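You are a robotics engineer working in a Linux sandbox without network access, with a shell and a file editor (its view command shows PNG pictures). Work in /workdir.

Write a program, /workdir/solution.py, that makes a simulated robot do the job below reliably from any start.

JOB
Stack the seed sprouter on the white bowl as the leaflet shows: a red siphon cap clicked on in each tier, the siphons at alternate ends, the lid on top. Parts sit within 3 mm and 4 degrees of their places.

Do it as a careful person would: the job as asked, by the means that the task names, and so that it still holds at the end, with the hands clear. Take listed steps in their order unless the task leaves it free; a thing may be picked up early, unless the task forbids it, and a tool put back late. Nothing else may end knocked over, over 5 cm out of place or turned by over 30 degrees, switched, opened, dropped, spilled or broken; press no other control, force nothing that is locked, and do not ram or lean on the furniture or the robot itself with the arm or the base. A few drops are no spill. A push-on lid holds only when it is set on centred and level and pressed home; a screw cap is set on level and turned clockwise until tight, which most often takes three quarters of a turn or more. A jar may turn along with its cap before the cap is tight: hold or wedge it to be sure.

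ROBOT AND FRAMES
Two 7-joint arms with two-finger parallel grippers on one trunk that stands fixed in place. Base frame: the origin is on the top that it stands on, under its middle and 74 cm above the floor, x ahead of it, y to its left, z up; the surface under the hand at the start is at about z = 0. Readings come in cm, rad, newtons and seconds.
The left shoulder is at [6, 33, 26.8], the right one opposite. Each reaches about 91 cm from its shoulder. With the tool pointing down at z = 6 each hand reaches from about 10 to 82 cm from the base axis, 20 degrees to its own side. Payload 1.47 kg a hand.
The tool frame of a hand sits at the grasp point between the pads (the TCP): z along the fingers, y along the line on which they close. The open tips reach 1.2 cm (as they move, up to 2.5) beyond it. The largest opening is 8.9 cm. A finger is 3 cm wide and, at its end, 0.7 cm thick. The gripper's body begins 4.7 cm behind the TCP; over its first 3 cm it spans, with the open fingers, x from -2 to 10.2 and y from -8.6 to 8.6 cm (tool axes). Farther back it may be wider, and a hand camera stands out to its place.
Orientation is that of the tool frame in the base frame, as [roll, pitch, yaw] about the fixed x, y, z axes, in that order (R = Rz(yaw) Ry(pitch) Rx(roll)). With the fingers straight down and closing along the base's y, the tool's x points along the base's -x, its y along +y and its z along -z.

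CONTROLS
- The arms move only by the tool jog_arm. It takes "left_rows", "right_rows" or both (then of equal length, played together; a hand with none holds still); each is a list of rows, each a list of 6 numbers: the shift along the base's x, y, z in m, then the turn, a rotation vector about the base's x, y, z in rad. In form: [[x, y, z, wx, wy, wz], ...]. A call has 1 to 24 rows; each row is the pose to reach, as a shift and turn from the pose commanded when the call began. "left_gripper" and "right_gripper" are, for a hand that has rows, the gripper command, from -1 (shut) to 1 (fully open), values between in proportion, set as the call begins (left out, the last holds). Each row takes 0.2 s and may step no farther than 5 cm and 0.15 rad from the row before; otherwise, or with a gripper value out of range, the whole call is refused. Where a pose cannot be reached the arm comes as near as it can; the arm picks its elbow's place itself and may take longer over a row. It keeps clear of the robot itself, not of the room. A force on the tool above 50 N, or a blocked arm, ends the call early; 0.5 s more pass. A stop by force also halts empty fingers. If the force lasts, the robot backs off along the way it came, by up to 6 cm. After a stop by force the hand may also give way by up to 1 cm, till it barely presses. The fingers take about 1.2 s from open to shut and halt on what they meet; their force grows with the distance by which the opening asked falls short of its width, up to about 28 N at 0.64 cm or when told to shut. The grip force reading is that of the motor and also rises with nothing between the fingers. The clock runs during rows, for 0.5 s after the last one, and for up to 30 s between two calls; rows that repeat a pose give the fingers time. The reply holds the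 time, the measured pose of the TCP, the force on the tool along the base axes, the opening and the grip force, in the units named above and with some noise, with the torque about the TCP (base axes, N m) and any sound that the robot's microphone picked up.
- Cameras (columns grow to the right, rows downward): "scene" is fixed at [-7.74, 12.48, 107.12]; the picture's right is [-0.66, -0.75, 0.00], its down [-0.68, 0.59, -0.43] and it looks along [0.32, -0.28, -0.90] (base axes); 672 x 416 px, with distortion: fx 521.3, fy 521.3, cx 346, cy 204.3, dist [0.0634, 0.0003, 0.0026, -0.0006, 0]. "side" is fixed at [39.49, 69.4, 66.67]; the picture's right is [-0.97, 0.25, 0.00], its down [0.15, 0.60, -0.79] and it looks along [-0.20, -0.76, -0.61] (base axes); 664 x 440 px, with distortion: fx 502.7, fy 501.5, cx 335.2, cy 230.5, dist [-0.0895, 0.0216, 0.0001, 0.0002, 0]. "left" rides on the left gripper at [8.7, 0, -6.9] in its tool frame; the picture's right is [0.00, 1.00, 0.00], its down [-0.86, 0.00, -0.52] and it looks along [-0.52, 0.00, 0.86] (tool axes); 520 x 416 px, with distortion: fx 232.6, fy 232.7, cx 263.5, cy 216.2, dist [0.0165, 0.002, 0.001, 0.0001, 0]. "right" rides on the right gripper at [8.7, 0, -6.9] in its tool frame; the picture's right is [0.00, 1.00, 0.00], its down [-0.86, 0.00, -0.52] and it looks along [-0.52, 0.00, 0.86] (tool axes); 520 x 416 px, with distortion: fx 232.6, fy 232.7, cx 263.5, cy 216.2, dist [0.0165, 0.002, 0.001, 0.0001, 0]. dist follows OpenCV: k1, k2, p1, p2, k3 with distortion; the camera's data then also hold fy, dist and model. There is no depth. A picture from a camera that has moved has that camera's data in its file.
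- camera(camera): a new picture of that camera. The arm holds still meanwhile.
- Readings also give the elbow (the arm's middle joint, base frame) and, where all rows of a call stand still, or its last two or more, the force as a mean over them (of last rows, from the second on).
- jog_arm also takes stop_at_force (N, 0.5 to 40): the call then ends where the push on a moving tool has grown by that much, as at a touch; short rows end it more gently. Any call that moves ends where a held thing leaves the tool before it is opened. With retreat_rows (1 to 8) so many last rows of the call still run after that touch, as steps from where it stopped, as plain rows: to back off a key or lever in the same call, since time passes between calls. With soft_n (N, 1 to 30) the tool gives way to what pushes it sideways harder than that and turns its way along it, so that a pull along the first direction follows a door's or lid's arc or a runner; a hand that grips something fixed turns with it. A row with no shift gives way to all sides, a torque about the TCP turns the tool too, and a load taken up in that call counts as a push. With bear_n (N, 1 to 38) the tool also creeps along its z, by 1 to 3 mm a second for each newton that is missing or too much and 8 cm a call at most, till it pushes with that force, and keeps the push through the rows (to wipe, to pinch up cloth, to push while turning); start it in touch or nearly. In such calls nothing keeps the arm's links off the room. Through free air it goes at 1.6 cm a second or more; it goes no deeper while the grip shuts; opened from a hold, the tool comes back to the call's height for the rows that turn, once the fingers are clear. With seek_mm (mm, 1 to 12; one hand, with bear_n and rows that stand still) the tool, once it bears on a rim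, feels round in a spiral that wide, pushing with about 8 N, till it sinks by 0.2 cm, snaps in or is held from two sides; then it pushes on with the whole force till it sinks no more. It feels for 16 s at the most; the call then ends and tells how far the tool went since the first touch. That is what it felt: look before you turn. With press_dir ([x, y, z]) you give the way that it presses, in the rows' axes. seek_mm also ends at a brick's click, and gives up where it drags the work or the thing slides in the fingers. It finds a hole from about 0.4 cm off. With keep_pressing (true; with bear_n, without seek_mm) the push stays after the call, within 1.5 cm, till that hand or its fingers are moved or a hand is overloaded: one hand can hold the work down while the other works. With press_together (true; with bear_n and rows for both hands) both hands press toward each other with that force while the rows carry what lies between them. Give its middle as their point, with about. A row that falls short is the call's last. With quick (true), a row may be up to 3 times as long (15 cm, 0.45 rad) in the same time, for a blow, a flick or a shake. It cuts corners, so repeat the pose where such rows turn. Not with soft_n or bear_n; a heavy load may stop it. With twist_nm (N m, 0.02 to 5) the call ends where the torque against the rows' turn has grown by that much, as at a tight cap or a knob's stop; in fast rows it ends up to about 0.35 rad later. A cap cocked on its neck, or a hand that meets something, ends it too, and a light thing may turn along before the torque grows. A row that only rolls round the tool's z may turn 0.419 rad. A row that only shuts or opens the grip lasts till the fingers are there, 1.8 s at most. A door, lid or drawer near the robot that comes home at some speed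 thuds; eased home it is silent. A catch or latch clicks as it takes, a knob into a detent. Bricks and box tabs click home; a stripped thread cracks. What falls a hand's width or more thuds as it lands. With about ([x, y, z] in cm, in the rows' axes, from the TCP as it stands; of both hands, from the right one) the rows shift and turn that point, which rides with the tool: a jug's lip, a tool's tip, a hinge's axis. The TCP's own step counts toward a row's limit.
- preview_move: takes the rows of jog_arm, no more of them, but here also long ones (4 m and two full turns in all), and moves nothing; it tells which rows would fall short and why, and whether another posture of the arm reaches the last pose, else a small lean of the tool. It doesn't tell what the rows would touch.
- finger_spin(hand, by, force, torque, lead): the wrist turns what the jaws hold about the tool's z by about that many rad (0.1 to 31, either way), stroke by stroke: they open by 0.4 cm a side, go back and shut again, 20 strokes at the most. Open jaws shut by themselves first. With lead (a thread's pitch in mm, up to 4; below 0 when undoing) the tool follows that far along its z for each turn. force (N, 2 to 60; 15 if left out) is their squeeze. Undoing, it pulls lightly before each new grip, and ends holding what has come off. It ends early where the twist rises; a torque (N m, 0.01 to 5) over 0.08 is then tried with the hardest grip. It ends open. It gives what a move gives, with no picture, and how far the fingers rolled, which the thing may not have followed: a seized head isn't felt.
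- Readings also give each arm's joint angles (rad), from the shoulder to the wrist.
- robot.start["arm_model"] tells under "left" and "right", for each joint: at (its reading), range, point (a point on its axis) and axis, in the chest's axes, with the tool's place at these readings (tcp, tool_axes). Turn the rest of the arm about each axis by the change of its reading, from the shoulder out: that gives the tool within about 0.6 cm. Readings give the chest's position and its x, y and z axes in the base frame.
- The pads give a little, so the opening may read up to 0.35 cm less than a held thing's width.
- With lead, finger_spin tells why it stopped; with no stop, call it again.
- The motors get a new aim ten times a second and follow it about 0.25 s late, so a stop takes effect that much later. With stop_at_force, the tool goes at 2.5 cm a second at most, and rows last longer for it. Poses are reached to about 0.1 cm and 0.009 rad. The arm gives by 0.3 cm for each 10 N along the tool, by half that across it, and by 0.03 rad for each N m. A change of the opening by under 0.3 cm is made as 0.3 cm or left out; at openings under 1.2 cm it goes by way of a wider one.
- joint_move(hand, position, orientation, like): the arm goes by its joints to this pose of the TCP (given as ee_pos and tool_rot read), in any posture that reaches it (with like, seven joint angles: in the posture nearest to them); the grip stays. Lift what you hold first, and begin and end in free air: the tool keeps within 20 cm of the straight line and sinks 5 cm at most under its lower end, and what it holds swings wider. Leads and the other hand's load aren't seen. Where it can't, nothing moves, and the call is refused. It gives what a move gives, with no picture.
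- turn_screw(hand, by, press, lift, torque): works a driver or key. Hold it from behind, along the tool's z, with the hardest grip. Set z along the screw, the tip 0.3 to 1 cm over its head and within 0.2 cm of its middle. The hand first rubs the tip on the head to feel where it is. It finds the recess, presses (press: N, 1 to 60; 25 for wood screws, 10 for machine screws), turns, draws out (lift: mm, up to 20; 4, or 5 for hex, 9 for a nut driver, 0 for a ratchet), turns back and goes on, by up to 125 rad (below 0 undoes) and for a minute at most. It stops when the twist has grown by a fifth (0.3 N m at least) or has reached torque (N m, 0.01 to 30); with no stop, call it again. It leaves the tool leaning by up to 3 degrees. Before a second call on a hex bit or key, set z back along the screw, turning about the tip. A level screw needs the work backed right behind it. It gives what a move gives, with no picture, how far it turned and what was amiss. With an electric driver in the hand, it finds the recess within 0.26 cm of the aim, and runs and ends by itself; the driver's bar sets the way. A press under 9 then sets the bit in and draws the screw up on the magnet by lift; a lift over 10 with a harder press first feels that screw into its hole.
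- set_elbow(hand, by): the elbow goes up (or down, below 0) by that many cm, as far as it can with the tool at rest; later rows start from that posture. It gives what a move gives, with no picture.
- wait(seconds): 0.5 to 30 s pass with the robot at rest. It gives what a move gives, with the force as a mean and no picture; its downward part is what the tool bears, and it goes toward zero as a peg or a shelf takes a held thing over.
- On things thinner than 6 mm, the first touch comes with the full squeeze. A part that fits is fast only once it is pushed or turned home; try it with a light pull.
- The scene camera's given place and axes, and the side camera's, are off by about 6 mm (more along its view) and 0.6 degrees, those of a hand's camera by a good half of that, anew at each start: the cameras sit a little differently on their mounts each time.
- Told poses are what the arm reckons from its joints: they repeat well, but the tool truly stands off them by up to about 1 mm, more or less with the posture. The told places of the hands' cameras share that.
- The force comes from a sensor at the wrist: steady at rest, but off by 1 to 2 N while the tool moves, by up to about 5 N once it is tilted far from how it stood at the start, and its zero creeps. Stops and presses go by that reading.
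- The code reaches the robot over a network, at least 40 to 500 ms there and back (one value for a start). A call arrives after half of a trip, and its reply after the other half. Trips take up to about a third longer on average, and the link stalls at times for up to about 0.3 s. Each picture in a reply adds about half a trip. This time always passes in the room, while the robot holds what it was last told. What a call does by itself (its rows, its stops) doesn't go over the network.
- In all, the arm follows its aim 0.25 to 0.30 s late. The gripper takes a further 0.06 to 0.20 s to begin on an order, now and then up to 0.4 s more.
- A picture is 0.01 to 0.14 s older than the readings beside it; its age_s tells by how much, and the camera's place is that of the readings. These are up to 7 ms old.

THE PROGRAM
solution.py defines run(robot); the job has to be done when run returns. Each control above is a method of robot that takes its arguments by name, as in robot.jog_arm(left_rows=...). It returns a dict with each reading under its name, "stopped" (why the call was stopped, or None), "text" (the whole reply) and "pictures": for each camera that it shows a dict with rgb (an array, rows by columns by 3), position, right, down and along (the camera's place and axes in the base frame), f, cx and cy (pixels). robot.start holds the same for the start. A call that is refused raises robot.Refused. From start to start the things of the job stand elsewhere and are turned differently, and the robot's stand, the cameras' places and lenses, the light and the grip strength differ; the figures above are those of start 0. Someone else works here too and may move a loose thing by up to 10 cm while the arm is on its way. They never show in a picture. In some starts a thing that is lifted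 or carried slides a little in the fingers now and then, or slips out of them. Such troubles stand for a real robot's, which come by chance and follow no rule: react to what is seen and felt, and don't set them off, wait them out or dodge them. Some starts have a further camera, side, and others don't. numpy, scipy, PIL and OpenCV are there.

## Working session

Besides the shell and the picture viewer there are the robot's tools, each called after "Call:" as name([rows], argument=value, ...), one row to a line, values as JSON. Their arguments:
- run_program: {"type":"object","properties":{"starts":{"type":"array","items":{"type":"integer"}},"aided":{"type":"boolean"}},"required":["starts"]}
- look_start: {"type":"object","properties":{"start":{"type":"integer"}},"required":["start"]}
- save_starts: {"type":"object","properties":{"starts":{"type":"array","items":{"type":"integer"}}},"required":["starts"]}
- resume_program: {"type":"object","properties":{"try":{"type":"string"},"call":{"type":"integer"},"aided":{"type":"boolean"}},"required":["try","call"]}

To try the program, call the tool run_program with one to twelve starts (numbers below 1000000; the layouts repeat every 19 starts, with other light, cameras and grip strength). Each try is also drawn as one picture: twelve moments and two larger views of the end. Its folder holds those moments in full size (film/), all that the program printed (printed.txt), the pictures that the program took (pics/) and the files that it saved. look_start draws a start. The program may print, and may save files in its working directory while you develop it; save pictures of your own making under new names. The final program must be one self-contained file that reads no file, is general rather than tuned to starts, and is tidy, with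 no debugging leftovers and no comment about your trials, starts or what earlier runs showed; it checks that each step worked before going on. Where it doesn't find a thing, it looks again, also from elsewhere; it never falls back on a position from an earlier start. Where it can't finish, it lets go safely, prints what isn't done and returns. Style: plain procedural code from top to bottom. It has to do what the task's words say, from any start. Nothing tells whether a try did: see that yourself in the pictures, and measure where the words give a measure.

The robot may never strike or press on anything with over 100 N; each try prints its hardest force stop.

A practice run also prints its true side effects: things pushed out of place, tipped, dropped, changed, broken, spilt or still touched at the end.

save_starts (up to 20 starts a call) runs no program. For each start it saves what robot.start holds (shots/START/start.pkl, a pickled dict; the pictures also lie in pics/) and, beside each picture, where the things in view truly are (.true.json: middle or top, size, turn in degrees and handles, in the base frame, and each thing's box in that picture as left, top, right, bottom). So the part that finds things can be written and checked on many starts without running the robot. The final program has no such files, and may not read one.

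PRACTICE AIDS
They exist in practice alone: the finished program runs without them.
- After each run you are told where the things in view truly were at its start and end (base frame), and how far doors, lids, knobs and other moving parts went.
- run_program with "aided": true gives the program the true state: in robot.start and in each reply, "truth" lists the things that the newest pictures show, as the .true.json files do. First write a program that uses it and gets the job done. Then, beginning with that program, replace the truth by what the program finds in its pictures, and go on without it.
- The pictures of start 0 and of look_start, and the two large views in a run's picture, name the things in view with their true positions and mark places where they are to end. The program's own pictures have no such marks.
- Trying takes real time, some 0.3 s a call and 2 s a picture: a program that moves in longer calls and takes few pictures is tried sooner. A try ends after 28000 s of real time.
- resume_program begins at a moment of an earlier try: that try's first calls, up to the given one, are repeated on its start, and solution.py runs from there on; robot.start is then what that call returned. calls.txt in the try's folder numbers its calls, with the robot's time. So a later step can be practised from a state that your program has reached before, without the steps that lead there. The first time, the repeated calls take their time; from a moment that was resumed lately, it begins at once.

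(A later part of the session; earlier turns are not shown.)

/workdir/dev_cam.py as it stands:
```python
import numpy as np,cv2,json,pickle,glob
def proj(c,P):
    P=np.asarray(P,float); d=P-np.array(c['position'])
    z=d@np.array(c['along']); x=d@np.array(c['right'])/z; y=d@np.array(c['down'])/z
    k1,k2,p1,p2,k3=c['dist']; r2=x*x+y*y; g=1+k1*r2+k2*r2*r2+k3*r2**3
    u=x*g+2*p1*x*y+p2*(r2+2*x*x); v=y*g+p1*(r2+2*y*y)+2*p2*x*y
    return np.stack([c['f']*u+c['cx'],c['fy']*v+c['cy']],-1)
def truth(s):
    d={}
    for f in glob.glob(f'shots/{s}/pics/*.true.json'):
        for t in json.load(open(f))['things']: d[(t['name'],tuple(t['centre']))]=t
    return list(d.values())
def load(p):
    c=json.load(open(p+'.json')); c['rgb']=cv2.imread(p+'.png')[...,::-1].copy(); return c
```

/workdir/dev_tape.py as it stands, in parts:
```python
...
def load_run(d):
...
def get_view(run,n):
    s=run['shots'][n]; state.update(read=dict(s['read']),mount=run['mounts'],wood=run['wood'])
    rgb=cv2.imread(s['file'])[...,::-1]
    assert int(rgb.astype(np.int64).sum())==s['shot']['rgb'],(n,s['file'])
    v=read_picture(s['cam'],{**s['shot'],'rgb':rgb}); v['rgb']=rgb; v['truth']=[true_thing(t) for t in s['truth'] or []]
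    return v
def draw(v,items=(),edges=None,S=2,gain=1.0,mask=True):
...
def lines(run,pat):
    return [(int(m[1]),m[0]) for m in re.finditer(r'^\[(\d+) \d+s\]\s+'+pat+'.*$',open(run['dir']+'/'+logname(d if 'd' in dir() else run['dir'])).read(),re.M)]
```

```bash
cd /workdir && cat src/b_motion.py
```

```text
# ---------------------------------------------------------------- kinematics

def forward(hand, q):
    """For many sets of joint angles: TCP, tool axes, and each link's origin and axes."""
    q = np.atleast_2d(q)
    R = np.tile(np.eye(3), (len(q), 1, 1))
    p = np.tile(SHOULDER[hand], (len(q), 1))
    origins, frames = [], []
    for i in range(7):
        p = p + R @ LINKS[i]
        angle = q[:, i:i + 1] * (1.0 if i % 2 else MIRROR[hand])
        c, s = np.cos(angle), np.sin(angle)
        x, y, z = R[:, :, 0], R[:, :, 1], R[:, :, 2]
        R = np.stack([c * x - s * z, y, s * x + c * z] if i % 2 else [c * x + s * y, c * y - s * x, z], -1)
        origins.append(p)
        frames.append(R)
    return p + 15.0 * R[:, :, 2], R * [-1, -1, 1], np.stack(origins, 1), np.stack(frames, 1)


def inverse(hand, p, R, q, rounds):
    """Joint angles near q that reach the poses p, R, and which of them do."""
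    q = np.array(q, float)
    miss = np.ones(len(q))
    for _ in range(rounds):
        unmet = np.flatnonzero(miss > 5e-4)
        if not len(unmet):
            break
        tcp, tool, origins, frames = forward(hand, q[unmet])
        axes = np.where((np.arange(7) % 2 == 1)[:, None], frames[..., 1], MIRROR[hand] * frames[..., 2])
        error = np.hstack([(p[unmet] - tcp) / 25, Rotation.from_matrix(R[unmet] @ tool.transpose(0, 2, 1)).as_rotvec()])
        J = np.concatenate([np.cross(axes, tcp[:, None] - origins) / 25, axes], 2)
        step = (J @ np.linalg.solve(J.transpose(0, 2, 1) @ J + 1e-3 * np.eye(6), error[..., None]))[..., 0]
        q[unmet] += step * np.minimum(1, 0.5 / (np.abs(step).max(1, keepdims=True) + 1e-9))
        miss[unmet] = np.abs(error).max(1)
    return q, miss < 2e-3


def first_guesses(hand, p, R):
    """Postures to begin the search from: the elbow up or to a side."""
    w = p - 24.7 * R[:, :, 2] - SHOULDER[hand]
    heading = np.arctan2(w[:, 1], w[:, 0])
    pitch = np.arctan2(R[:, 0, 2] * np.cos(heading) + R[:, 1, 2] * np.sin(heading), R[:, 2, 2]) % (2 * np.pi)
    guesses = []
    for swivel, roll in ((0, 0), (0.6, 0), (-0.6, 0), (0.7, 1.2), (-0.7, -1.2)):
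        out = np.maximum(np.hypot(w[:, 0], w[:, 1]) - 7 * np.cos(roll), 5)
        d = np.clip(np.hypot(out, w[:, 2]), 16, 63)
        q2 = 1.394 - np.arctan2(w[:, 2], out) - np.arccos((29.77 ** 2 + d * d - 35.12 ** 2) / (2 * 29.77 * d))
        q4 = 3.542 - np.arccos((29.77 ** 2 + 35.12 ** 2 - d * d) / (2 * 29.77 * 35.12))
        zero = np.zeros(len(p))
        q = np.stack([MIRROR[hand] * heading - swivel, q2, zero + swivel, q4, zero + roll, pitch - q2 - q4, zero], 1)
        rest = forward(hand, q)[1].transpose(0, 2, 1) @ R
        q[:, 6] = MIRROR[hand] * np.arctan2(rest[:, 1, 0] - rest[:, 0, 1], rest[:, 0, 0] + rest[:, 1, 1])
        guesses.append(q)
    return np.stack(guesses, 1)


# ---------------------------------------------------------------- keeping clear

def hand_balls(gap):
    """Balls that fill a hand, in the tool frame: place, radius, and the room that each is to keep."""
    tip = tip_reach(gap)
    balls = [(0, 0, -16.5, 4.4, 0.8), (9.3, 0, -8.3, 2.0, 0.5), (6, 0, -10.7, 1.2, 0.5)]
    for s in (-1, 1):
        balls += [(0, 2 * s, -8, 3.3, 0.6), (0, 1.3 * s, -12, 3.7, 0.6), (1.5, 3.6 * s, -6, 1.6, 0.5),
                  (-1.2, 3.6 * s, -6, 1.6, 0.5), (-4.5, 0.8 * s, -9.4, 1.9, 0.4),
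                  (0, s * (4 + 0.37 * gap), -4.9, 1.4, 0.4), (0, s * (gap / 2 + 1.3), tip - 4.4, 1.3, 0.3)]
        balls += [(x, s * (gap / 2 + 0.35), tip - 0.35, 0.36, 0.1) for x in (-1.15, -0.4, 0.4, 1.15)]
        balls += [(x, s * (gap / 2 + 0.65), tip - z, 0.66, 0.1) for x in (-0.9, 0, 0.9) for z in (1.7, 2.9)]
    return np.array(balls)


def outline(inset=0.0, per_side=0):
    """Points round the rounded rectangle of bowl, tiers and lid."""
    points = []
    for k, (sx, sy) in enumerate(((1, 1), (-1, 1), (-1, -1), (1, -1))):
        angles = (k + np.linspace(0, 1, 7)) * np.pi / 2
        arc = (CORNER - inset) * np.stack([np.cos(angles), np.sin(angles)], 1)
        points.append(arc + [sx * (HALF_LENGTH - CORNER), sy * (HALF_WIDTH - CORNER)])
    for k in range(4):
        points[k] = np.vstack([points[k], np.linspace(points[k][-1], points[(k + 1) % 4][0], per_side + 2)[1:-1]])
    return np.vstack(points)


def load_balls(load):
    """Balls round a held thing, whose pose is given in the tool frame."""
    if load["kind"] == "cap":
        return np.array([[*load["p"], 1.0, 0.0]])
    ring = outline(0.5, 4)[::2]
    heights = {-0.5, 0.5 - DEPTH[load["kind"]]}
    points = np.vstack([np.c_[ring, np.full(len(ring), z)] for z in heights]) @ load["R"].T + load["p"]
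    return np.c_[points, np.full(len(points), 0.5), np.full(len(points), 0.3)]


def robot_balls(hand, q, gap, load=None):
    """Centres of the balls of an arm, its hand and its load; their radii, room and link numbers."""
    tcp, tool, origins, frames = forward(hand, q)
    links = ARM_BALLS[:, 0].astype(int)
    local = ARM_BALLS[:, 1:4] * [1, MIRROR[hand], 1]
    arm = origins[:, links] + np.einsum("nkij,kj->nki", frames[:, links], local)
    end = hand_balls(gap) if load is None else np.vstack([hand_balls(gap), load_balls(load)])
    centres = np.concatenate([arm, tcp[:, None] + end[:, :3] @ tool.transpose(0, 2, 1)], 1)
    return (centres, np.r_[ARM_BALLS[:, 4], end[:, 3]], np.r_[np.full(len(links), 1.0), end[:, 4]],
            np.r_[links, np.full(len(end), 7)])


def prism_distance(across, z, bottom, top):
    along = np.maximum(z - top, bottom - z)
    return np.hypot(np.maximum(across, 0), np.maximum(along, 0)) + np.minimum(np.maximum(across, along), 0)


def across_outline(points):
    """Signed distance from the rounded rectangle, as seen from above."""
    a, b = np.abs(points[..., 0]) - HALF_LENGTH + CORNER, np.abs(points[..., 1]) - HALF_WIDTH + CORNER
    return np.hypot(np.maximum(a, 0), np.maximum(b, 0)) + np.minimum(np.maximum(a, b), 0) - CORNER


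def distance_to(item, points):
    """Signed distance of points from a thing."""
    v = (points - item["p"]) @ item["R"]
    x, y, z = v[..., 0], v[..., 1], v[..., 2]
    if item["kind"] == "cap":
        return prism_distance(np.hypot(x, y) - CAP_RADIUS, z, -CAP_HALF, CAP_HALF)
    if item["kind"] == "leaflet":
        ramp = (z * LEAFLET_SLOPE - x * LEAFLET_HEIGHT) / np.hypot(LEAFLET_SLOPE, LEAFLET_HEIGHT)
        margin = np.clip(0.2 + z / 7, 0.2, 1.5)
        return np.maximum(np.maximum(ramp, z - LEAFLET_HEIGHT), np.abs(y) - LEAFLET_HALF) - margin
    across = across_outline(v)
    if item["kind"] == "lid":
        knob = prism_distance(np.hypot(x, y) - KNOB_RADIUS, z, 0, KNOB_HEIGHT)
        return np.minimum(prism_distance(across, z, -DEPTH["lid"], 0), knob)
    if item["kind"] == "stack":
        return prism_distance(across, z, -item["p"][2], 0) - STACK_ROOM
    bottom = -DEPTH[item["kind"]]
    walls = prism_distance(np.abs(across + WALL / 2) - WALL / 2, z, bottom, 0)
    return np.minimum(walls, prism_distance(across, z, bottom, bottom + 0.6))


def stack_parts():
    """The bowl and what has been stacked on it."""
    bowl = state["bowl"]
    if bowl is None:
        return []
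    return [bowl] + [tier_seat(level) for level in range(state["level"])]


def solid_stack():
    """The stack and the room round it as one block, which a travelling hand stays out of."""
    return [{**top, "kind": "stack"} for top in stack_parts()[-1:]]


def tier_seat(level):
    """Where the tier of this level belongs: the siphons lie at alternate ends."""
    bowl = state["bowl"]
    return thing("tier", bowl["p"] + UP * TIER_RISE * (level + 1), bowl["R"] @ turn("z", 180 * level))


def obstacles(spare=()):
    items = stack_parts() + state["tiers"] + state["caps"] + [state["lid"], state["leaflet"]]
    return [item for item in items if item is not None and not any(item is s for s in spare)]


def ball_gaps(centres, radii, balls):
    gaps = cdist(centres.reshape(-1, 3), balls[:, :3]) - balls[:, 3]
    return gaps.min(1).reshape(centres.shape[:2]) - radii


def clearances(hand, q, gap, load, items, floor, partner=PARKED):
    """For each posture, the room to spare toward each thing in turn; below 0 it comes too near."""
    centres, radii, room, links = robot_balls(hand, q, gap, load)
    moving = links >= 1
    C, r = centres[:, moving], radii[moving] + room[moving]
    ground = np.maximum(np.where(room[moving] > 0.35, BOARD, -1.0), floor)
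    front = state["front"] - C[..., 0]
    shelf = np.maximum(front - SHELF_DEPTH, 0.9 * (SHELF_HEIGHT - C[..., 2]) + 0.4 * (front - SHELF_DEPTH))
    spaces = [space - r for space in (C[..., 2] - ground, C[..., 1] - state["side"], front, shelf)]
    spaces += [distance_to(item, C) - r for item in items]
    rest, rest_radii = robot_balls(other(hand), partner, WIDE)[:2]
    slim = radii - LOW_SLACK * (centres[..., 2] < 3.0) * (links == 7)
    spaces += [ball_gaps(C, slim[:, moving] + SELF_ROOM, balls) for balls in (POST_BALLS, np.c_[rest[0], rest_radii])]
    for top in SHOULDER.values():
        v = centres[:, links == 7] - top
        spaces.append(np.maximum(np.hypot(v[..., 0], v[..., 1]) - FOOT_ROOM, v[..., 2]) - slim[:, links == 7])
    for near, far, margin in ((links <= 1, links >= 4, SELF_ROOM), ((links == 2) | (links == 3), links >= 5, 0.5),
                              (links == 4, links == 7, 0.5)):
        gaps = np.linalg.norm(centres[:, near, None] - centres[:, None, far], axis=3)
        spaces.append((gaps - radii[near, None] - slim[:, None, far]).min(2) - margin)
    return np.stack([space.min(1) for space in spaces], 1)


def best_postures(hand, routes, gap, load, spare, floor):
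    """Routes are lists of tool poses that lie a short straight move apart.

    Gives the cost of each route (inf: not to be done) and the posture at its last pose.
    """
    places = np.array([[p for p, _ in route] for route in routes])
    axes = np.array([[R for _, R in route] for route in routes])
    q = first_guesses(hand, places[:, 0], axes[:, 0])
    owner = np.repeat(np.arange(len(routes)), q.shape[1])
    q = q.reshape(-1, 7)
    cost = np.zeros(len(q))
    for k in range(places.shape[1]):
        q, good = inverse(hand, places[owner, k], axes[owner, k], q, 12 if k else 25)
        if k == 0:
            q = np.where(np.arange(7) % 2 == 0, (q + np.pi) % (2 * np.pi) - np.pi, q)
        good &= ((q > JOINT_MIN + JOINT_SPARE) & (q < JOINT_MAX - JOINT_SPARE)).all(1)
        good &= np.linalg.norm((forward(hand, q)[2][:, 5] - SHOULDER[hand])[:, :2], axis=1) > 9
        q, owner, cost = q[good], owner[good], cost[good]
        if not len(q):
            break
        room = clearances(hand, q, gap, load, obstacles(spare), floor).min(1)
        awkward = (np.maximum(np.abs(q) - [1.6, 9, 0, 2.9, 0, 9, 2.3], 0) @ [4, 0, 0.6, 3, 0.4, 0, 1]
                   + np.maximum([0, 0, 0, 0.9, 0, 0.35, 0] - np.abs(q), 0) @ [0, 0, 0, 4, 0, 3, 0])
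        cost += (awkward + 1.5 * np.maximum(1 - room, 0)) / places.shape[1]
        q, owner, cost = q[room > 0], owner[room > 0], cost[room > 0]
    cost += (0.15 if state["load"][hand] is None else 0.5) * np.abs(q - joints(hand)).max(1, initial=0)
    for posture in state["unreached"][hand]:
        cost += 3.0 * (np.abs(q - posture).max(1, initial=0) < 0.25)
    costs, postures = np.full(len(routes), np.inf), np.zeros((len(routes), 7))
    for i in np.argsort(-cost):
        costs[owner[i]], postures[owner[i]] = cost[i], q[i]
    return costs, postures


def choose(hand, options, gap, load=None, spare=(), floor=-0.5):
    """The cheapest of these options (each has a cost and a route) that the hand can do, with its posture, or None."""
    options = sorted(options, key=lambda option: option["cost"])
    best = None
    for k in range(0, len(options), 24):
        batch = options[k:k + 24]
        if best and batch[0]["cost"] + 0.4 > best["cost"]:
            break
        costs, postures = best_postures(hand, [option["route"] for option in batch], gap, load, spare, floor)
        for option, cost, posture in zip(batch, costs + [option["cost"] for option in batch], postures):
            if cost < (best["cost"] if best else np.inf):
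                best = {**option, "cost": cost, "hand": hand, "posture": posture}
    return best


def cheapest(plans):
    return min((plan for plan in plans if plan), key=lambda plan: plan["cost"], default=None)


def lowest(p, R, gap, load=None):
    """The height of the lowest point of a hand and its load."""
    balls = hand_balls(gap) if load is None else np.vstack([hand_balls(gap), load_balls(load)])
    return (p[2] + balls[:, :3] @ R[2] - balls[:, 3] - balls[:, 4]).min()


def travel_height(load):
    return LOW_HEIGHT if load is not None and load["kind"] == "cap" else SAFE_HEIGHT


def hover_over(p, R, gap, load, height=SAFE_HEIGHT, way=UP):
    """The pose over this one from which the hand may travel."""
    return p + way * max(3.0, height + 0.8 - lowest(p, R, gap, load)), R


def line_between(a, b):
    return np.linspace(a, b, int(np.abs(b - a)[:6].max() / 0.06 + np.abs(b - a)[6] / 0.15) + 3)


def simple_paths(hand, start, goal):
    """Paths to try first: straight, round a corner (some joints move first, or last), or with the hand higher."""
    paths = [[goal]]
    for first in ([1], [1, 3, 5], [0, 2, 4, 6], [0, 2, 3, 4, 5, 6]):
        via = np.where(np.isin(np.arange(7), first), goal, start)
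        if forward(hand, via)[1][0, 2, 2] < -0.75:
            paths.append([via, goal])
    tcp, tool = forward(hand, np.array([start, goal]))[:2]
    for higher in (4, 8, 14):
        (a, b), good = inverse(hand, tcp + UP * higher, tool, np.array([start, goal]), 20)
        if good.all() and (np.array([a, b]) > JOINT_MIN).all() and (np.array([a, b]) < JOINT_MAX).all():
            paths += [[a, goal], [b, goal], [a, b, goal]]
    return paths


def arched_paths(hand, start, goal):
    """Paths on which the tool goes in a flat arch, over or round what is in its way."""
    tcp = forward(hand, np.array([start, goal]))[0]
    bulges = np.array([(x, 0, z) for x in (0, -7, -14, 7) for z in (1.5, 4, 7, 11, 16)])
    paths = []
    for count in (1, 2, 3, 5):
        share = np.arange(1, count + 1)[:, None] / (count + 1)
        line = np.tile(start + share * (goal - start), (len(bulges), 1))
        places = tcp[0] + share * (tcp[1] - tcp[0]) + bulges[:, None] * np.minimum(1.5 * np.sin(np.pi * share), 1)
        vias, good = inverse(hand, places.reshape(-1, 3), forward(hand, line)[1], line, 20)
        good &= ((vias > JOINT_MIN + JOINT_SPARE) & (vias < JOINT_MAX - JOINT_SPARE)).all(1)
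        paths += [[*path, goal] for path in vias.reshape(-1, count, 7)[good.reshape(-1, count).all(1)]]
    return paths


def loftiness(hand, postures):
    """How high and how long a path carries a thing."""
    return sum((forward(hand, np.linspace(a, b, 7))[0][:, 2] ** 2).mean() * (1 + np.abs(b - a).max())
               for a, b in zip(postures, postures[1:]))


def find_path(hand, goal, gap, load):
    """Postures to pass through on the way to goal, or None.  A load is carried by a short, low way."""
    start = joints(hand)
    scene = (gap, load, obstacles() + solid_stack(), travel_height(load), joints(other(hand)))
    least = np.minimum(clearances(hand, np.array([start, goal]), *scene).min(0) - 0.05, 0)

    def free(a, b):
        line = line_between(a, b)
        line = np.linspace(a, b, 2 * len(line) - 1)
        ends = np.minimum(np.arange(len(line)), np.arange(len(line))[::-1])
        return (clearances(hand, line, *scene) > least + np.minimum(0.05 * ends, 0.4)[:, None]).all()

    paths = simple_paths(hand, start, goal)
    if load is not None:
        paths = sorted(paths + arched_paths(hand, start, goal), key=lambda path: loftiness(hand, [start] + path))
    for path in paths:
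        if all(free(a, b) for a, b in zip([start] + path, path)):
            return path
    # Else grow random branches from both ends till they meet.
    tool = forward(hand, np.array([start, goal]))[1]
    random = np.random.default_rng(1)
    trees = [[[start]], [[goal]]]
    for k in range(400):
        grow, meet = trees[k % 2], trees[1 - k % 2]
        base = grow[random.integers(len(grow))]
        via = base[-1] + random.uniform(0, 0.6) * (meet[0][0] - base[-1]) + random.normal(0, 0.35, 7)
        via = np.clip(via, JOINT_MIN + JOINT_SPARE, JOINT_MAX - JOINT_SPARE)
        _, axes, origins, _ = forward(hand, via)
        if origins[0, :, 2].max() < 78 and axes[0, 2, 2] < max(-0.75, *tool[:, 2, 2]) and free(base[-1], via):
            grow.append(base + [via])
            near = min(meet, key=lambda branch: np.abs(branch[-1] - via).sum() + len(branch))
            if free(via, near[-1]):
                path = grow[-1] + near[::-1]
                return (path[::-1] if k % 2 else path)[1:]
    return None


# ---------------------------------------------------------------- moving

def call(control, **arguments):
    """Use a control; keep its readings and what was heard."""
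    reply = getattr(state["robot"], control)(**arguments)
    state["read"].update(reply)
    state["heard"] += str(reply.get("heard", ""))
    return reply


def joints(hand):
    return np.array(state["read"][hand + "_joint angles"], float)


def opening(hand):
    return state["read"][hand + "_finger_gap"]


def force(hand):
    return np.array(state["read"][hand + "_contact_force"], float)


def pose(hand):
    read = state["read"]
    return np.array(read[hand + "_ee_pos"], float), Rotation.from_euler("xyz", read[hand + "_tool_rot"]).as_matrix()


def set_gap(hand, gap):
    command = float(np.clip(2 * gap / WIDE - 1, -1, 1))
    for _ in range(2):
        if gap == 0 or abs(opening(hand) - gap) > 0.3:
            call("jog_arm", **{hand + "_rows": [[0.0] * 6], hand + "_gripper": command})
        if gap == 0 and state["read"][hand + "_grasp_force"] > 10:
            break


def jog(hand, p, R=None, pace=2.5, **options):
    """A straight move to a pose, at pace cm a row; tells why it stopped, if it did."""
    p0, R0 = pose(hand)
    shift = (p - p0) / 100
    rotation = np.zeros(3) if R is None else Rotation.from_matrix(R @ R0.T).as_rotvec()
    count = int(np.clip(np.ceil(max(np.linalg.norm(p - p0) / pace, np.linalg.norm(rotation) / 0.1)), 1, 24))
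    rows = [(np.r_[shift, rotation] * (k + 1) / count).tolist() for k in range(count)]
    return call("jog_arm", **{hand + "_rows": rows}, **options)["stopped"]


def elbow(hand, q):
    return forward(hand, q)[2][0, 3]


def settle(hand, p, R):
    """Go to a near pose as exactly as the arm can; give up if it swings its elbow to get there."""
    expected = elbow(hand, inverse(hand, p[None], R[None], joints(hand)[None], 20)[0])
    for _ in range(3):
        now, axes = pose(hand)
        if np.linalg.norm(now - p) < 0.04 and angle_between(axes, R) < 0.3:
            break
        if jog(hand, p, R, pace=1.5) or np.linalg.norm(elbow(hand, joints(hand)) - expected) > 1.2:
            log("   UNSETTLED", hand, elbow(hand, joints(hand)) - expected)
            return False
    return np.linalg.norm(pose(hand)[0] - p) < 0.3


def lower(hand, p, R, touch=3.5, way=UP):
    """Go down to a pose, the last of it slowly, and stop at a touch; gives how far short the hand stays."""
    high = pose(hand)[0][2] - p[2] > 1.7
    if not (high and jog(hand, p + way * 1.2, R, pace=0.35, stop_at_force=touch + 1)):
        jog(hand, p, R, pace=0.12, stop_at_force=touch)
    log("   lowered", pose(hand)[0] - p, force(hand))
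    return pose(hand)[0][2] - p[2]


def rise(hand, by, pace=1.5):
    return jog(hand, pose(hand)[0] + UP * by, pace=pace)


def come_clear(hand):
    """Go straight up till the hand and its load are clear of all things."""
    for _ in range(8):
        gap, load = opening(hand), state["load"][hand]
        missing = travel_height(load) + 0.2 - lowest(*pose(hand), gap, load)
        centres, radii, _, links = robot_balls(hand, joints(hand), gap, load)
        rooms = [(distance_to(block, centres) - radii)[0, links == 7].min() for block in solid_stack()]
        if missing < 0 and all(room > 0.3 for room in rooms):
            break
        rise(hand, max(missing + 0.6, 2.0), pace=1.2)


def joint_line(hand, line):
    """Go along a line of postures.  In a long move the arm may swing its elbow, so those by the wall are kept short."""
    tcp, tool = forward(hand, line)[:2]
    centres, radii = robot_balls(hand, line, WIDE)[:2]
    straight = np.linalg.norm(tcp - np.linspace(tcp[0], tcp[-1], len(tcp)), axis=1).max() < 10
    straight &= min(tcp[0, 2], tcp[-1, 2]) - tcp[:, 2].min() < 3
    short = len(line) <= 8
    if short or (straight and (centres[..., 1] - radii).min() > state["side"] + 6):
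        try:
            return not call("joint_move", hand=hand, position=tcp[-1].tolist(), like=line[-1].tolist(),
                            orientation=Rotation.from_matrix(tool[-1]).as_euler("xyz").tolist())["stopped"]
        except state["robot"].Refused:
            log("REFUSED", hand, joints(hand), line[-1])
            if short:
                return not jog(hand, tcp[-1], tool[-1], pace=1.5) and np.linalg.norm(pose(hand)[0] - tcp[-1]) < 0.6
    half = len(line) // 2
    return joint_line(hand, line[:half + 1]) and joint_line(hand, line[half:])


def go_to(hand, goal):
    """Take the hand, and what it holds, to a posture through free air."""
    if np.abs(joints(hand) - goal).max() < 0.03:
        return True
    come_clear(hand)
    path = find_path(hand, goal, opening(hand), state["load"][hand])
    log("NO PATH", hand, joints(hand), goal) if path is None else None
    return path is not None and all(joint_line(hand, line_between(joints(hand), q)) for q in path)


def travel(plan):
    """Park the other arm and go to a plan's posture."""
    idle = other(plan["hand"])
    if np.abs(joints(idle) - PARKED).max() > 0.2 and not (go_to(idle, LOOKOUT) and go_to(idle, PARKED)):
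        return False
    if go_to(plan["hand"], plan["posture"]):
        return True
    state["unreached"][plan["hand"]].append(plan["posture"])
    return False
```

```bash
cd /workdir && cat /tmp/lean.py; echo ------; cat /tmp/t.py; echo -----; cat ex_views.py; echo ----; cat ex_tumble.py; echo ---; cat ex_nocaps.py; echo; cat dev_tape.py
```

```text
def find_leaning(views, rough):
    """A tier that leans on the stack or lies on its side: the box that best fills the space that is green in all views."""
    corner, cell = rough["p"] * [1, 1, 0] - [14, 14, 2], 0.5
    grid = corner + cell * np.stack(np.meshgrid(*[np.arange(n) for n in (57, 57, 40)], indexing="ij"), -1)
    solid = np.ones(grid.shape[:3])
    for view in views:
        pixels = project(view, grid)
        solid = np.minimum(solid, np.maximum(sample(view["share"]["green"], pixels), 1 - sample(view["free"], pixels)))
    solid[distance_to(solid_stack()[0], grid) < -STACK_ROOM] = 0
    box = np.vstack([np.c_[outline(0.3, 3), np.full(40, z)] for z in (1.7, -1.7)])
    shell = box + np.sign(box) * 1.5
    shifts = ground_grid(-4, 4.1, -4, 4.1, 1.0, 0.0).reshape(-1, 1, 3) + rough["p"] * [1, 1, 0]
    guesses = []
    for axis, tilt in [("x", t) for t in range(0, 91, 15)] + [("y", t) for t in range(15, 61, 15)]:
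        for yaw in range(0, 360, 10):
            R = turn("z", yaw) @ turn(axis, tilt)
            middles = shifts + UP * (0.5 - (box @ R[2]).min())
            inner, outer = (map_coordinates(solid, ((middles + points @ R.T - corner) / cell).T, order=1).mean(0) for points in (box, shell))
            k = (inner - 0.5 * outer).argmax()
            if tilt < 50 or R[:, 2] @ (middles[k, 0] - stack_top()["p"]) * 1 > -99 and (R[:, 2] * [1, 1, 0]) @ (middles[k, 0] - stack_top()["p"]) > 0:
                guesses.append((inner[k] - 0.5 * outer[k], thing("tier", middles[k, 0] + 2 * R[:, 2], R)))
    guesses.sort(key=lambda pair: -pair[0])
    fits = []
    for score, guess in guesses[:6]:
        facing = [view for view in views if unit(eye(view) - guess["p"]) @ guess["R"][:, 2] > 0.2]
        if facing: fits.append({**fit(facing, guess, (2, 2, 1, 0.2, 0.2, 0.2), (16, 10, 6, 3, 2, 2)), "score": score, "t0": tilt_of(guess["R"]), "n": len(facing)})
    return fits
------
from dev_tape import *
import dev_env; dev_env.log=lambda *a:None
exec(open('/tmp/lean.py').read())
for s in range(10):
    run=load_run('049_start%d'%s); ns=sorted({n for n,_ in lines(run,'VIEW')})
    level=int(lines(run,'FAULT')[0][1].split()[-1])
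    views=[get_view(run,n) for n in ns]
    T={(t['name'],tuple(t['centre'])):t for n in sorted(run['shots'])[-8:] for t in run['shots'][n]['truth']}.values()
    set_truth(truth(s)); state['level']=level
    b=state['bowl']['p']
    loose=[t for t in T if t['name']=='sprouting tier' and np.linalg.norm((t['centre']-b)[:2])>3]
    tr=min(loose,key=lambda t:np.linalg.norm((t['centre']-b)[:2]))
    state['tiers']=[true_thing(t) for t in loose if np.linalg.norm(np.array(t['centre'])-tr['centre'])>3]
    views=[hide(v,stack_parts()[1:]+state['tiers']+[state['leaflet']]) for v in views]
    t0=time.time(); fits=find_leaning(views,thing('tier',np.array(tr['centre'])+[1,-1,0],np.eye(3)))
    print(s,'tilt',tr['tilt'],'yaw',tr['yaw'],'%.1fs'%(time.time()-t0))
    for f in sorted(fits,key=lambda f:-f['found'])[:2]+fits[:1]: print('   sc %.2f t0 %.0f n %d found %.2f spread %.2f tilt %.0f yaw %.0f'%(f['score'],f['t0'],f['n'],f['found'],f['spread'],tilt_of(f['R']),yaw_of(f['R'])),f['p']-2*f['R'][:,2]-tr['centre'])
-----
def round_views(item):
    away, middle = heading_of(item["p"] - stack_top()["p"]), np.r_[item["p"][:2], 5.0]
    views = []
    for heading, slant in ((0, 5), (60, 35), (0, 42), (-60, 35)):
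        eyes = [(abs(swing) / 20 + less / 10, middle + 27 * turn("z", away + heading + swing) @ turn("y", slant - less) @ UP)
                for swing in (0, 20, -20) for less in (0, 12, 24)]
        views.append(look(aim(middle, eyes)))
        log("VIEW", heading, views[-1] is not None)
    return [view for view in views if view]
def look_again(kind, attempt, _old=look_again):
    if not _F["done"]: return _old(kind, attempt)
    _old(kind, attempt)
    if state["astray"] is not None: raise RuntimeError("astray")
    item = min(state["tiers"], key=lambda t: np.linalg.norm((t["p"] - stack_top()["p"])[:2]))
    item["p"][2] = 12.0
    round_views(item)
    _pickle.dump({k: v for k, v in state.items() if k in ("bowl", "level", "tiers", "lid", "leaflet", "front", "side", "end", "places", "plumb")} | {"caps": [{k: v for k, v in c.items() if k != "source"} for c in state["caps"]]}, open("state.pkl", "wb"))
    raise RuntimeError("stop")
----
# dev only: let a tier fall over the stack's edge
_bring = bring_to_stack
_F = {"done": False}
class _Stop(BaseException): pass
def bring_to_stack(hand):
    load = state["load"][hand]
    rng = np.random.default_rng(int(abs(state["first"]["p"][:2] @ [1000, 37]) + 1000 * abs(state["robot"].start["pictures"]["left"]["f"])))
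    level = rng.choice([0, 1, 1, 1, 2, 2, 2])
    if _F["done"] or load["kind"] != "tier" or state["level"] != level:
        return _bring(hand)
    seat = _bring(hand)
    if seat is None: return None
    _F["done"] = True
    src = (state["taken"]["p"] - seat["p"]) @ seat["R"]
    if rng.random() < 0.7: off = np.array([rng.uniform(-3, 3), np.sign(src[1]) * rng.uniform(6, 8.5), 0])
    else: off = np.array([np.sign(src[0]) * rng.uniform(9, 12), rng.uniform(-2, 2), 0])
    goal = {"p": placed(seat, off) + UP * 3.5, "R": turn("z", rng.uniform(-20, 20)) @ seat["R"]}
    jog(hand, *tool_for(goal, state["load"][hand]), pace=1.5)
    set_gap(hand, 2.5); state["load"][hand] = None; rise(hand, 8)
    log("FAULT drop", off, "level", level); print("FAULT at call", len(state["robot"].tape) - 1, off, "level", level)
    return None
---
# dev only: skip the caps; log the mounts
def fit_siphon(attempt): return True
_fit_mount = fit_mount
def fit_mount(hand, bowl, sightings):
    r = _fit_mount(hand, bowl, sightings)
    m = state["mount"][hand]
    log("  mount", hand, "[" + " ".join("%.4f" % x for x in m[:3]) + "]", "[" + " ".join("%.4f" % x for x in np.degrees(m[3:])) + "]")
    return r

from dev_env import *
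import re,os
def logname(d): return 'log.txt' if os.path.exists(d+'/log.txt') else 'printed.txt'
def load_run(d):
    d=glob.glob(f'/workdir/runs/{d}*')[0]
    tape=pickle.load(open(d+'/tape.pkl','rb'))
    pngs=[f for f in sorted(glob.glob(d+'/pics/*.png'),key=lambda f:int(os.path.basename(f).split('_')[0])) if not os.path.basename(f).startswith('000_')]
    k=0; shots={}; read={}
    for n,(name,kw,r) in enumerate(tape):
        if isinstance(r,str): continue
        if name!='camera': read={**read,**r}
        else:
            shots[n]=dict(file=pngs[k],cam=kw['camera'],shot=r['pictures'][kw['camera']],read=read,truth=r.get('truth')); k+=1
    mounts={'left':np.zeros(6),'right':np.zeros(6)}
    for l in open(d+'/'+logname(d if 'd' in dir() else run['dir'])):
        m=re.search(r'mount (\w+) \[(.*?)\] \[(.*?)\]',l)
        if m: mounts[m[1]]=np.r_[[float(x) for x in m[2].split()],np.radians([float(x) for x in m[3].split()])]
    run=dict(dir=d,tape=tape,shots=shots,mounts=mounts,wood={})
    for h in HANDS:
        get_view(run,min(n for n in shots if shots[n]['cam']==h))
    return run
def get_view(run,n):
    s=run['shots'][n]; state.update(read=dict(s['read']),mount=run['mounts'],wood=run['wood'])
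    rgb=cv2.imread(s['file'])[...,::-1]
    assert int(rgb.astype(np.int64).sum())==s['shot']['rgb'],(n,s['file'])
    v=read_picture(s['cam'],{**s['shot'],'rgb':rgb}); v['rgb']=rgb; v['truth']=[true_thing(t) for t in s['truth'] or []]
    return v
def draw(v,items=(),edges=None,S=2,gain=1.0,mask=True):
    im=cv2.resize(np.clip(v['rgb'][...,::-1]*gain,0,255).astype(np.uint8),None,fx=S,fy=S,interpolation=cv2.INTER_CUBIC)
    P=lambda px:np.round(((px+0.5)*S-0.5)*16).astype(np.int32)
    if mask:
        cs,_=cv2.findContours(cv2.resize(v['free'],None,fx=S,fy=S,interpolation=cv2.INTER_NEAREST).astype(np.uint8),cv2.RETR_LIST,cv2.CHAIN_APPROX_SIMPLE); cv2.drawContours(im,cs,-1,(255,128,0),1)
    for it,col in zip(items,[(0,255,255),(255,0,255),(255,255,0),(0,0,255)]*3):
        c=corners(it['kind']); n=32 if it['kind']=='cap' else 28
        for ring in c.reshape(-1,n,3):
            ring=np.vstack([np.linspace(a,b,6) for a,b in zip(ring,np.roll(ring,-1,0))])
            for q in P(project(v,placed(it,ring)))[::2]: cv2.circle(im,tuple(int(x) for x in q),8,col,-1,cv2.LINE_AA,4)
    if edges is not None:
        for q in P(edges[1]): cv2.circle(im,tuple(int(x) for x in q),24,(0,0,255),-1,cv2.LINE_AA,4)
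    return im
def near(v,kind,p):
    return min([t for t in v['truth'] if t['kind']==kind],key=lambda t:np.linalg.norm(t['p']-p))
def recal(run):
    txt=open(run['dir']+'/'+logname(d if 'd' in dir() else run['dir'])).read()
    for end,hand in [(int(m[1]),m[2]) for m in re.finditer(r'\[(\d+) \d+s\]\s+mount (\w+)',txt)]:
        sight=[]
        for n in [n for n in sorted(run['shots']) if n<=end and run['shots'][n]['cam']==hand][-6:]:
            v=get_view(run,n); b=[t for t in v['truth'] if t['kind']=='bowl'][0]
            sight.append((v,fit([v],b,(2,2,1,.02,.02,.2),rim_only=True)['edges'][0]))
        fit_mount(hand,b,sight)
    return run
def lines(run,pat):
    return [(int(m[1]),m[0]) for m in re.finditer(r'^\[(\d+) \d+s\]\s+'+pat+'.*$',open(run['dir']+'/'+logname(d if 'd' in dir() else run['dir'])).read(),re.M)]
```

```bash
cd /workdir && cat dev_env.py dev_pic.py; ls runs | tail -13; for s in 2 3 4 6 8 9; do grep -h "VIEW\|FAULT" runs/054_start$s*/log.txt 2>/dev/null | tr '\n' '|'; echo; done
```

```text
import sys,pickle,time,glob,json
import numpy as np
from dev_cam import truth
np.set_printoptions(precision=2,suppress=True,linewidth=200,legacy="1.25")
def log(*a): print(*a)
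def off_truth(i): return ''
for f in sorted(glob.glob('/workdir/src/[a-z]_*.py')): exec(compile(open(f).read(),f,'exec'))
def true_thing(t):
    c=np.array(t['centre'],float); R=turn('z',t['yaw']); n=t['name']
    if n=='drip bowl': return thing('bowl',c+UP*2.4,R)
    if n=='sprouting tier': return thing('tier',c+UP*2,R)
    if n=='sprouter lid': return thing('lid',c-UP*0.55,R)
    if n=='siphon cap': return thing('cap',c,R@turn('y',t['tilt']))
    if 'leaflet' in n:
        R=turn('z',t['yaw']+90); return thing('leaflet',c*[1,1,0]-R[:,0]*9.65,R)
    return thing(n,c,R)
def set_truth(ts):
    T=[true_thing(t) for t in ts]; g=lambda k:[t for t in T if t['kind']==k]
    b=g('siphon board')[0]['p']
    state.update(bowl=g('bowl')[0],level=0,tiers=g('tier'),caps=g('cap'),lid=g('lid')[0],leaflet=g('leaflet')[0],front=b[0]+37.3,side=b[1]-35,load={'left':None,'right':None})
def setup(s):
    st=pickle.load(open(f'/workdir/shots/{s}/start.pkl','rb')); state['read']=dict(st); set_truth(truth(s)); return st
from dev_tape import *
ims=[]
for a in sys.argv[1:]:
    r,n=a.split(':'); run=load_run(r); n=min(run['shots'],key=lambda k:abs(k-int(n))); v=get_view(run,n)
    im=draw(v,S=1,gain=1.4,mask=False); cv2.putText(im,f'{r}:{n}',(5,15),0,0.5,(0,255,255),1); ims.append(im)
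    print(r,n,[(t['name'][:10],t['centre'],t['yaw'],t['tilt']) for t in run['shots'][n]['truth'] or [] if 'cap' in t['name']],pose(v['name'])[0],opening(v['name']))
while len(ims)%2: ims.append(ims[0]*0)
cv2.imwrite('v/p.png',np.vstack([np.hstack(ims[k:k+2]) for k in range(0,len(ims),2)]))
053_start29
054_start0
054_start1
054_start10
054_start11
054_start2
054_start3
054_start4
054_start5
054_start6
054_start7
054_start8
054_start9
[156 229s] FAULT drop [ 9.88 -0.61  0.  ] level 2|[173 253s] VIEW 0 True|[176 257s] VIEW 60 True|[183 269s] VIEW 0 True|[187 272s] VIEW -60 True|
[150 223s] FAULT drop [ 2.13 -7.9   0.  ] level 2|[166 245s] VIEW 0 True|[169 249s] VIEW 60 True|[172 253s] VIEW 0 True|[175 256s] VIEW -60 True|
[92 155s] FAULT drop [-10.49   1.     0.  ] level 0|[112 190s] VIEW 0 True|[115 194s] VIEW 60 True|[118 198s] VIEW 0 True|[121 203s] VIEW -60 True|
[121 199s] FAULT drop [11.76 -1.23  0.  ] level 1|[138 224s] VIEW 0 True|[141 229s] VIEW 60 True|[144 232s] VIEW 0 True|[147 236s] VIEW -60 True|
[122 188s] FAULT drop [ 9.36 -0.88  0.  ] level 0|[149 230s] VIEW 0 True|[152 234s] VIEW 60 True|[155 238s] VIEW 0 True|[158 241s] VIEW -60 True|
[117 175s] FAULT drop [11.96  1.89  0.  ] level 1|[135 200s] VIEW 0 True|[138 204s] VIEW 60 True|[142 210s] VIEW 0 True|[145 213s] VIEW -60 True|
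```

```bash
cd /workdir && cat > /tmp/m.py <<'E'
from dev_tape import *
rows=[]
for s in (2,3,4,6,8,9):
    run=load_run('054_start%d'%s); ns=sorted({n for n,_ in lines(run,'VIEW')})
    ims=[cv2.resize(draw(get_view(run,n),S=1,gain=1.3,mask=False),None,fx=0.65,fy=0.65,interpolation=cv2.INTER_AREA) for n in ns]
    cv2.putText(ims[0],str(s),(5,20),0,0.7,(0,255,255),2)
    rows.append(np.hstack(ims))
    print(s,[(t['centre'],t['yaw'],t['tilt']) for t in run['shots'][ns[0]]['truth'] if 'tier' in t['name'] or 'bowl' in t['name']])
cv2.imwrite('v/p.png',np.vstack(rows))
E
PYTHONPATH=.:$PYTHONPATH python /tmp/m.py
```

```text
2 [([40.4, -4.9, 2.4], 72.0, 0), ([40.3, -5.0, 9.6], -108.0, 0), ([47.4, 6.3, 7.4], 86.0, 55), ([40.3, -4.9, 6.2], 72.0, 0)]
3 [([38.8, -7.0, 2.4], -170.0, 0), ([38.9, -7.2, 9.6], 11.0, 0), ([32.9, 0.9, 5.0], -169.0, 59), ([38.8, -7.1, 6.2], -169.0, 0)]
4 [([33.4, 5.2, 2.4], 113.0, 0), ([37.0, 22.6, 2.9], -2.0, 0), ([41.7, 40.7, 2.9], 73.0, 0), ([37.5, -6.6, 5.1], 112.0, 20)]
6 [([33.2, -3.4, 2.4], -72.0, 0), ([30.0, 9.4, 6.6], 106.0, 36), ([33.2, 30.3, 2.9], 10.0, 0), ([33.3, -3.5, 6.2], -72.0, 0)]
8 [([26.4, 11.2, 2.4], -37.0, 0), ([26.9, 28.0, 2.9], 0.0, 0), ([30.4, 46.3, 2.9], -162.0, 0), ([34.5, 5.1, 5.5], -25.0, 31)]
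9 [([33.0, -4.8, 2.4], -54.0, 0), ([23.0, 9.2, 2.6], 155.0, 4), ([45.4, 27.3, 2.9], 72.0, 0), ([33.0, -4.9, 6.2], -54.0, 0)]
```

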